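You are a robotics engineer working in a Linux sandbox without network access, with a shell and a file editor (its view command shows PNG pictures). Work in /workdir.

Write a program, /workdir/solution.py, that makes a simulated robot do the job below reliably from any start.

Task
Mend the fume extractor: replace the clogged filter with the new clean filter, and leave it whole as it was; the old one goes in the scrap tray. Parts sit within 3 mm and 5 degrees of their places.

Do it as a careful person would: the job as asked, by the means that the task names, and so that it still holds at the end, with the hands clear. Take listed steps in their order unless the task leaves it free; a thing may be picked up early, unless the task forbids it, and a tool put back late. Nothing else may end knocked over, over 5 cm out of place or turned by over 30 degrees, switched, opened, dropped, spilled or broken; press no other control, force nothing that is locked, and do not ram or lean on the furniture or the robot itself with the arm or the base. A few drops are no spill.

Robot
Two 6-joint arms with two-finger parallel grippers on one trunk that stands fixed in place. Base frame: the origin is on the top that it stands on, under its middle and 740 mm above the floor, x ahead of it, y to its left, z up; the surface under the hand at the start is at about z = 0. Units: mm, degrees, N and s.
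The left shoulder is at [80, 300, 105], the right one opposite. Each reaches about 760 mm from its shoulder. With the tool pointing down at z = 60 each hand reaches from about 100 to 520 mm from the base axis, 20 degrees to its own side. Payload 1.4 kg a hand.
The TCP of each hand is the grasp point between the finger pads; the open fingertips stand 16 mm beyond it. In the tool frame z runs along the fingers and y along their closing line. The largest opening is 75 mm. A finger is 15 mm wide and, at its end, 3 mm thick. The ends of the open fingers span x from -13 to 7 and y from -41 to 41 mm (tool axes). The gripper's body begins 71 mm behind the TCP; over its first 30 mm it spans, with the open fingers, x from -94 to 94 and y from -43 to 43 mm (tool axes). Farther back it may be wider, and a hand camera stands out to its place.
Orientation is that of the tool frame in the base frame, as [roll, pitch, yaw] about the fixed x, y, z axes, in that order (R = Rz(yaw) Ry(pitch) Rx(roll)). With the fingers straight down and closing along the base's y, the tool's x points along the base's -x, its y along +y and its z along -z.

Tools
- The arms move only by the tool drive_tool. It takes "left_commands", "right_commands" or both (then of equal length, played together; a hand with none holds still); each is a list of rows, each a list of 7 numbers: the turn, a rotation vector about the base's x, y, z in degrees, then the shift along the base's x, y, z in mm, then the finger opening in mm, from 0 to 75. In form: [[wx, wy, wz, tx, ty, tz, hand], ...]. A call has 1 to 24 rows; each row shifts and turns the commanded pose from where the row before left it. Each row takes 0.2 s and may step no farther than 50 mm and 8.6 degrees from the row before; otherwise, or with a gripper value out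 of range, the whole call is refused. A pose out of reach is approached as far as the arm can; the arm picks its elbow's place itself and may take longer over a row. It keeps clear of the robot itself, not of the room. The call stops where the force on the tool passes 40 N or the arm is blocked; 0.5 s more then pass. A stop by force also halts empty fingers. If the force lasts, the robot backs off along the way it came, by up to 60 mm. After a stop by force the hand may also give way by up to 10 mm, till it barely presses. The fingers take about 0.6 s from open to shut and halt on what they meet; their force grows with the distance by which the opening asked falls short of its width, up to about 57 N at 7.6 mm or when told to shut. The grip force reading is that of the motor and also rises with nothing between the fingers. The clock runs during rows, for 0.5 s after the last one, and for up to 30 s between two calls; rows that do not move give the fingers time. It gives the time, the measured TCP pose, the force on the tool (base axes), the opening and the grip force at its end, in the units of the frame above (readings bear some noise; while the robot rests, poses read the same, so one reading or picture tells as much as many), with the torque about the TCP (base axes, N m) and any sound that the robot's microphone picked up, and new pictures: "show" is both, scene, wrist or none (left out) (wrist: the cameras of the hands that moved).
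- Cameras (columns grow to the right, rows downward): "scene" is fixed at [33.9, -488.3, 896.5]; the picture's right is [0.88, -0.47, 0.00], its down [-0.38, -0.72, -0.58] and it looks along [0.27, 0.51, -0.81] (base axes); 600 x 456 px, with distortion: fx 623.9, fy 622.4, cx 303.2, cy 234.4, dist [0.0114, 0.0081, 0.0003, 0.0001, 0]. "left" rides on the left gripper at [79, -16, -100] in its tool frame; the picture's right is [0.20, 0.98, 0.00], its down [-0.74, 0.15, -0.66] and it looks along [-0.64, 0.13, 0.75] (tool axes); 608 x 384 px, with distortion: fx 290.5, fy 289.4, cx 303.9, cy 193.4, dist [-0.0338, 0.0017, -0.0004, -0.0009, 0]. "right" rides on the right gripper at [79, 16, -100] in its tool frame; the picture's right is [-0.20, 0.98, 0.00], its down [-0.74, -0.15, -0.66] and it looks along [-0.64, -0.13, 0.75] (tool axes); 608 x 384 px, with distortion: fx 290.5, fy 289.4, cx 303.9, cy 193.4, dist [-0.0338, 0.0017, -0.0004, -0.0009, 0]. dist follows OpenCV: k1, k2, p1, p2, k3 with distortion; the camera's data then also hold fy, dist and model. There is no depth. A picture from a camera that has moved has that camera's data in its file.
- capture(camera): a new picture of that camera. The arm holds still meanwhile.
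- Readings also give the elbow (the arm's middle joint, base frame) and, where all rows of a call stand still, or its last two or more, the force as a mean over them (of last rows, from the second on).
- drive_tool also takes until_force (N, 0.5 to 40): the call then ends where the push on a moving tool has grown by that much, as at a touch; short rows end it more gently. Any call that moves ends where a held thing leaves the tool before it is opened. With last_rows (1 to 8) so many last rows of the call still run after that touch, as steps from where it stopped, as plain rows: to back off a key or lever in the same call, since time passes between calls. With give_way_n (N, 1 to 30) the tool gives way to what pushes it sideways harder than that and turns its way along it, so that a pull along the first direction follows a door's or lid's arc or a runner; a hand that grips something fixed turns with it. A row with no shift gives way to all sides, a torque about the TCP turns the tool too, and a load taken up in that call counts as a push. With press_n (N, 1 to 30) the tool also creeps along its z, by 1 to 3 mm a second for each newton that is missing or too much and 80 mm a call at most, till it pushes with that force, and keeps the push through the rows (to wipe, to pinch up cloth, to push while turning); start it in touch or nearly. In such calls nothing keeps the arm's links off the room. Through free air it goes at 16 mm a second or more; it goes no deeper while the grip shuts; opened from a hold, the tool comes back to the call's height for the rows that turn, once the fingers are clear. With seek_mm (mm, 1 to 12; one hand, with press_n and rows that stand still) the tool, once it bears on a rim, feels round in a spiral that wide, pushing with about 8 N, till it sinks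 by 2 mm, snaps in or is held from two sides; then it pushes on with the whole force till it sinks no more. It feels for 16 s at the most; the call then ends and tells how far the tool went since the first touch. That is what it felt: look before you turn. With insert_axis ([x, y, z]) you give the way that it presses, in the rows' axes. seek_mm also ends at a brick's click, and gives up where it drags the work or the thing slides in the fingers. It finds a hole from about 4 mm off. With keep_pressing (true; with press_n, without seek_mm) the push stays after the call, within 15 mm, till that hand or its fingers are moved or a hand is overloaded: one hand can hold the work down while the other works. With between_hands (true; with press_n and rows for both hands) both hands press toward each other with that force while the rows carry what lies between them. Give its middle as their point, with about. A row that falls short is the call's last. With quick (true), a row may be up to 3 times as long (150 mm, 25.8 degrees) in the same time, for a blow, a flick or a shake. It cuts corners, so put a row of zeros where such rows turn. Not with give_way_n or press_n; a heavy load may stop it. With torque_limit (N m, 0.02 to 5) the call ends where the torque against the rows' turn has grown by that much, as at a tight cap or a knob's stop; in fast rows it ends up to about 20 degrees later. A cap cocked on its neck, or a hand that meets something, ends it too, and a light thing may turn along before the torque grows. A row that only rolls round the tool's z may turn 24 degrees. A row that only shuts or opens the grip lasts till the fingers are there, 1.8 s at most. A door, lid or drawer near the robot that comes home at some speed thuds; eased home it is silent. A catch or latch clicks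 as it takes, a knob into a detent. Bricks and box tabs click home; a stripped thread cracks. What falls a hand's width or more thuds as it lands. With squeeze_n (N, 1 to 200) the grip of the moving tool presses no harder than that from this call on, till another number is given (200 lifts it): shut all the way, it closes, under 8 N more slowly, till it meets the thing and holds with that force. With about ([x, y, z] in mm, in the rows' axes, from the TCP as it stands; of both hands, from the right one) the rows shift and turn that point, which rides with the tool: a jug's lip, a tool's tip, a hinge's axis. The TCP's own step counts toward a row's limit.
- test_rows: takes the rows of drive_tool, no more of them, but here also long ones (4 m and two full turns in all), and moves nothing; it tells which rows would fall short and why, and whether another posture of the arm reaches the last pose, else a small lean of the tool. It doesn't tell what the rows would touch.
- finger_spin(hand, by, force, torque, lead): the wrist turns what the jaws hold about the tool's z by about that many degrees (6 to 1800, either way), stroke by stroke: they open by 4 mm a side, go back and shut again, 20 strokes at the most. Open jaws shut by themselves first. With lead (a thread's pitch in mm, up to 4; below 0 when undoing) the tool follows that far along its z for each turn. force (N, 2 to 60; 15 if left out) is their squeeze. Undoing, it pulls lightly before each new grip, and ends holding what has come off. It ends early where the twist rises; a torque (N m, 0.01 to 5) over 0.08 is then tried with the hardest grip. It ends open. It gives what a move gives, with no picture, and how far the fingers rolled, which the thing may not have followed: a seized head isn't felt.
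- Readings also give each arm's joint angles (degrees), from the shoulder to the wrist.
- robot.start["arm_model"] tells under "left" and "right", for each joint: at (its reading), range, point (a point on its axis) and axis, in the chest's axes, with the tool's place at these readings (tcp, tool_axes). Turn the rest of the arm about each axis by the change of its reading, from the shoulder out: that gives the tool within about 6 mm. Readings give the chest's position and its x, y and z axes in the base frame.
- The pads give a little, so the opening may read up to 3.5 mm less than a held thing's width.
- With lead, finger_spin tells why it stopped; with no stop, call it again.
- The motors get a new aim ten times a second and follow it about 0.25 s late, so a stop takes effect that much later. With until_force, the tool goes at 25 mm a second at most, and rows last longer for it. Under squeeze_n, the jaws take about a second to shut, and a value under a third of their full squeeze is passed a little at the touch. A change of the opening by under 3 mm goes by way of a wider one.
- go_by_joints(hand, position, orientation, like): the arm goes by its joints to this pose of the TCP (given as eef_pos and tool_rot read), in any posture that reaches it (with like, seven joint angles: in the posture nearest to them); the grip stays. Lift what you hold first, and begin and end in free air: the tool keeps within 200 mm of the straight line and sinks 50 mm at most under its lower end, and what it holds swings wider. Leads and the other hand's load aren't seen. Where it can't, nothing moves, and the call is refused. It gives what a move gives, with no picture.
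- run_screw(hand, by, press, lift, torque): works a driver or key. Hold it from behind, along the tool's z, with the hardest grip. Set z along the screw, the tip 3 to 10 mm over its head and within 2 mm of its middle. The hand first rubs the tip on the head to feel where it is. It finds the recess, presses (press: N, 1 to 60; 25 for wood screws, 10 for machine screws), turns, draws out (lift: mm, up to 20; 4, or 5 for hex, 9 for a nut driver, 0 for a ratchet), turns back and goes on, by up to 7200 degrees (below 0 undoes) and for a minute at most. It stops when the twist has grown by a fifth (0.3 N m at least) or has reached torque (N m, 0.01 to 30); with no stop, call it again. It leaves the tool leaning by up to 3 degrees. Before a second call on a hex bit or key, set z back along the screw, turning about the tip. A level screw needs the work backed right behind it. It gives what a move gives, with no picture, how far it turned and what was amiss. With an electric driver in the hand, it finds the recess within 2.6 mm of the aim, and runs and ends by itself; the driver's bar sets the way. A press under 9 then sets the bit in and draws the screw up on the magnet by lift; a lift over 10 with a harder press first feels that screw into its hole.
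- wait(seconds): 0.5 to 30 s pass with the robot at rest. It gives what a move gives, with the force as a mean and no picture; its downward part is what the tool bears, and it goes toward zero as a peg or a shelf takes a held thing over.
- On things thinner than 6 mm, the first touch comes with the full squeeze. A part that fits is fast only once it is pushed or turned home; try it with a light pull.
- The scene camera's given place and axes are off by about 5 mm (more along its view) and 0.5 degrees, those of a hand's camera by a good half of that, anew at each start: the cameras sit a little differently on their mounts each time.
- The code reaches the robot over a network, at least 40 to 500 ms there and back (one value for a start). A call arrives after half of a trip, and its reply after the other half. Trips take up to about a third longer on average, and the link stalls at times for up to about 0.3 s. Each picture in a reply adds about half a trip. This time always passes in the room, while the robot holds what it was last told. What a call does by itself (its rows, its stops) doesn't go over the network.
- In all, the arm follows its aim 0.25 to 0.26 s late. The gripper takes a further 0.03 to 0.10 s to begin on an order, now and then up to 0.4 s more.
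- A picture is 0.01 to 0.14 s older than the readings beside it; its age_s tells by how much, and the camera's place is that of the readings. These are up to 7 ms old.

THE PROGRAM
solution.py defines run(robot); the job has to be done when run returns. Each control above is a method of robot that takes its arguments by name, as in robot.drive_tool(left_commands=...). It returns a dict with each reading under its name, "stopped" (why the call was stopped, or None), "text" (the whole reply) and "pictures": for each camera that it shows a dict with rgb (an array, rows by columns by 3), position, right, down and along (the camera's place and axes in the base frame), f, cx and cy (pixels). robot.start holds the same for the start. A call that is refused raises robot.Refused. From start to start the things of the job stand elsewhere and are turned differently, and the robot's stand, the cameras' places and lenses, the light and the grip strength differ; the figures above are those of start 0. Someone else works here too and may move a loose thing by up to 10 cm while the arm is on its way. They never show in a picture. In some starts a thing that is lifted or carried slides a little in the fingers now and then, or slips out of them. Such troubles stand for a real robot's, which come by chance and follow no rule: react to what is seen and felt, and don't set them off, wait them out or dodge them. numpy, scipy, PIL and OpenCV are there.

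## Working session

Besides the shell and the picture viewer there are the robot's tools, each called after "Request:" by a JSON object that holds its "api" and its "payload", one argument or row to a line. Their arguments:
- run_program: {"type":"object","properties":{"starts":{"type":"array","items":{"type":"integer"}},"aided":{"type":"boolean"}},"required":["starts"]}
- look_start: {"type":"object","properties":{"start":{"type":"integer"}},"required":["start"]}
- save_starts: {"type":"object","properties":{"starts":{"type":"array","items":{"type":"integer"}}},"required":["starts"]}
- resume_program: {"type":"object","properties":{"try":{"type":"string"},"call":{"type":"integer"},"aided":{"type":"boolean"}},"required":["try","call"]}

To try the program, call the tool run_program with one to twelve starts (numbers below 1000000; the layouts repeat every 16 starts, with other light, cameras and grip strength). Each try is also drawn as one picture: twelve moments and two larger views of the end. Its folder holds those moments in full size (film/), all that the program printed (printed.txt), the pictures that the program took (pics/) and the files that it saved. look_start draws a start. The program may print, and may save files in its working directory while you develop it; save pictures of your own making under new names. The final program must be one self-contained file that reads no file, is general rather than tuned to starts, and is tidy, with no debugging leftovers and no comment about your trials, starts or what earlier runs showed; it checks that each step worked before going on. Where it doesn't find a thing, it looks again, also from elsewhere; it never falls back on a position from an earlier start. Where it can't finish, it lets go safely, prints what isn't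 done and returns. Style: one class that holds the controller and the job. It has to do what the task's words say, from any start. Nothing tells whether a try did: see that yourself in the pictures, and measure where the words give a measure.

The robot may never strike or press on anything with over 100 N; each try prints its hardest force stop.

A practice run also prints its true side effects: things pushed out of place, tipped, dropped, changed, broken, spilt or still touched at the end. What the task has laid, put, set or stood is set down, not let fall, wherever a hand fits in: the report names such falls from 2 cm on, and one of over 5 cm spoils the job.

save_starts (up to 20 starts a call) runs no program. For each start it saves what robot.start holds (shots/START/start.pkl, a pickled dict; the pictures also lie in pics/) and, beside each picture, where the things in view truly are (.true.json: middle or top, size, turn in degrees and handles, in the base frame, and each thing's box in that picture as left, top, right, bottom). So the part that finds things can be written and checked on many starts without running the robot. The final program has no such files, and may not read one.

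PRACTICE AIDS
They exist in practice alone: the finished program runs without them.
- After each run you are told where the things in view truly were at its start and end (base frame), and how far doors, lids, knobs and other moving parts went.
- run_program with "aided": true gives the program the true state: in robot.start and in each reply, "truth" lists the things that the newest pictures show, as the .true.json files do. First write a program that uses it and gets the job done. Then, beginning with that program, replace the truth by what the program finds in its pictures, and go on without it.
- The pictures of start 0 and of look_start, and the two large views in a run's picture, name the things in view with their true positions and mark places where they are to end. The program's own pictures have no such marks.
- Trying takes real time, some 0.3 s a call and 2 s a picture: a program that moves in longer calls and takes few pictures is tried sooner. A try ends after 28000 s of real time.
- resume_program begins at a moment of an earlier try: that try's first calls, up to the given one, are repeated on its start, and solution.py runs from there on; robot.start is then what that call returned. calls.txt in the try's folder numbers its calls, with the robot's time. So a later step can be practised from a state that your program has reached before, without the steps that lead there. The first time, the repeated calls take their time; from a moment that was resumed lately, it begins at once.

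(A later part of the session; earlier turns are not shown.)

```bash
cd /workdir && python - <<'P'
import cv2,numpy as np
fs=['019_start15211/pics/011_right','019_start15211/pics/015_right','019_start11848/pics/059_right','019_start9606/pics/103_right','019_start9606/pics/108_left','019_start9606/pics/113_right']
im=[]
for f in fs:
    a=cv2.resize(cv2.imread('runs/'+f+'.png'),(456,288)); cv2.putText(a,f[9:].replace('/pics/',' '),(4,16),0,0.55,(0,255,255),2); im.append(a)
cv2.imwrite('v/a.png',np.vstack([np.hstack(im[:3]),np.hstack(im[3:])]))
P
```

```text
(no output)
```

View /workdir/v/a.png

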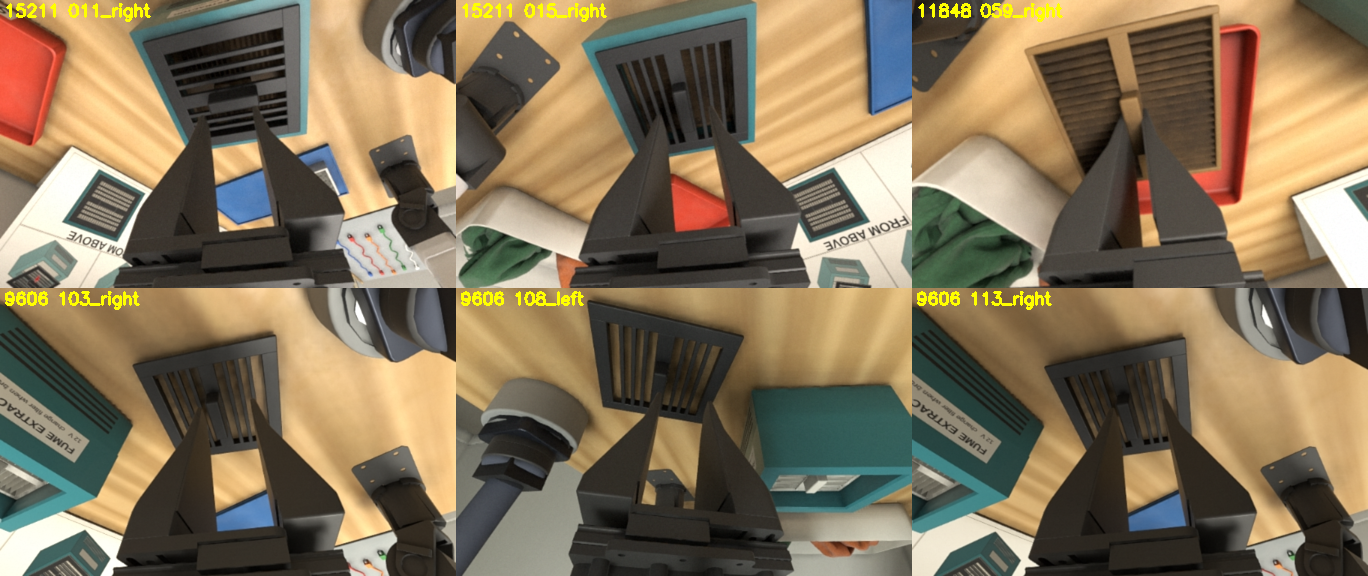

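```bash
cd /workdir && cmp solution.py runs/019_start16332/solution.py && echo identical; grep -c "DEV LOGGING" solution.py
```

```text
identical
0
```

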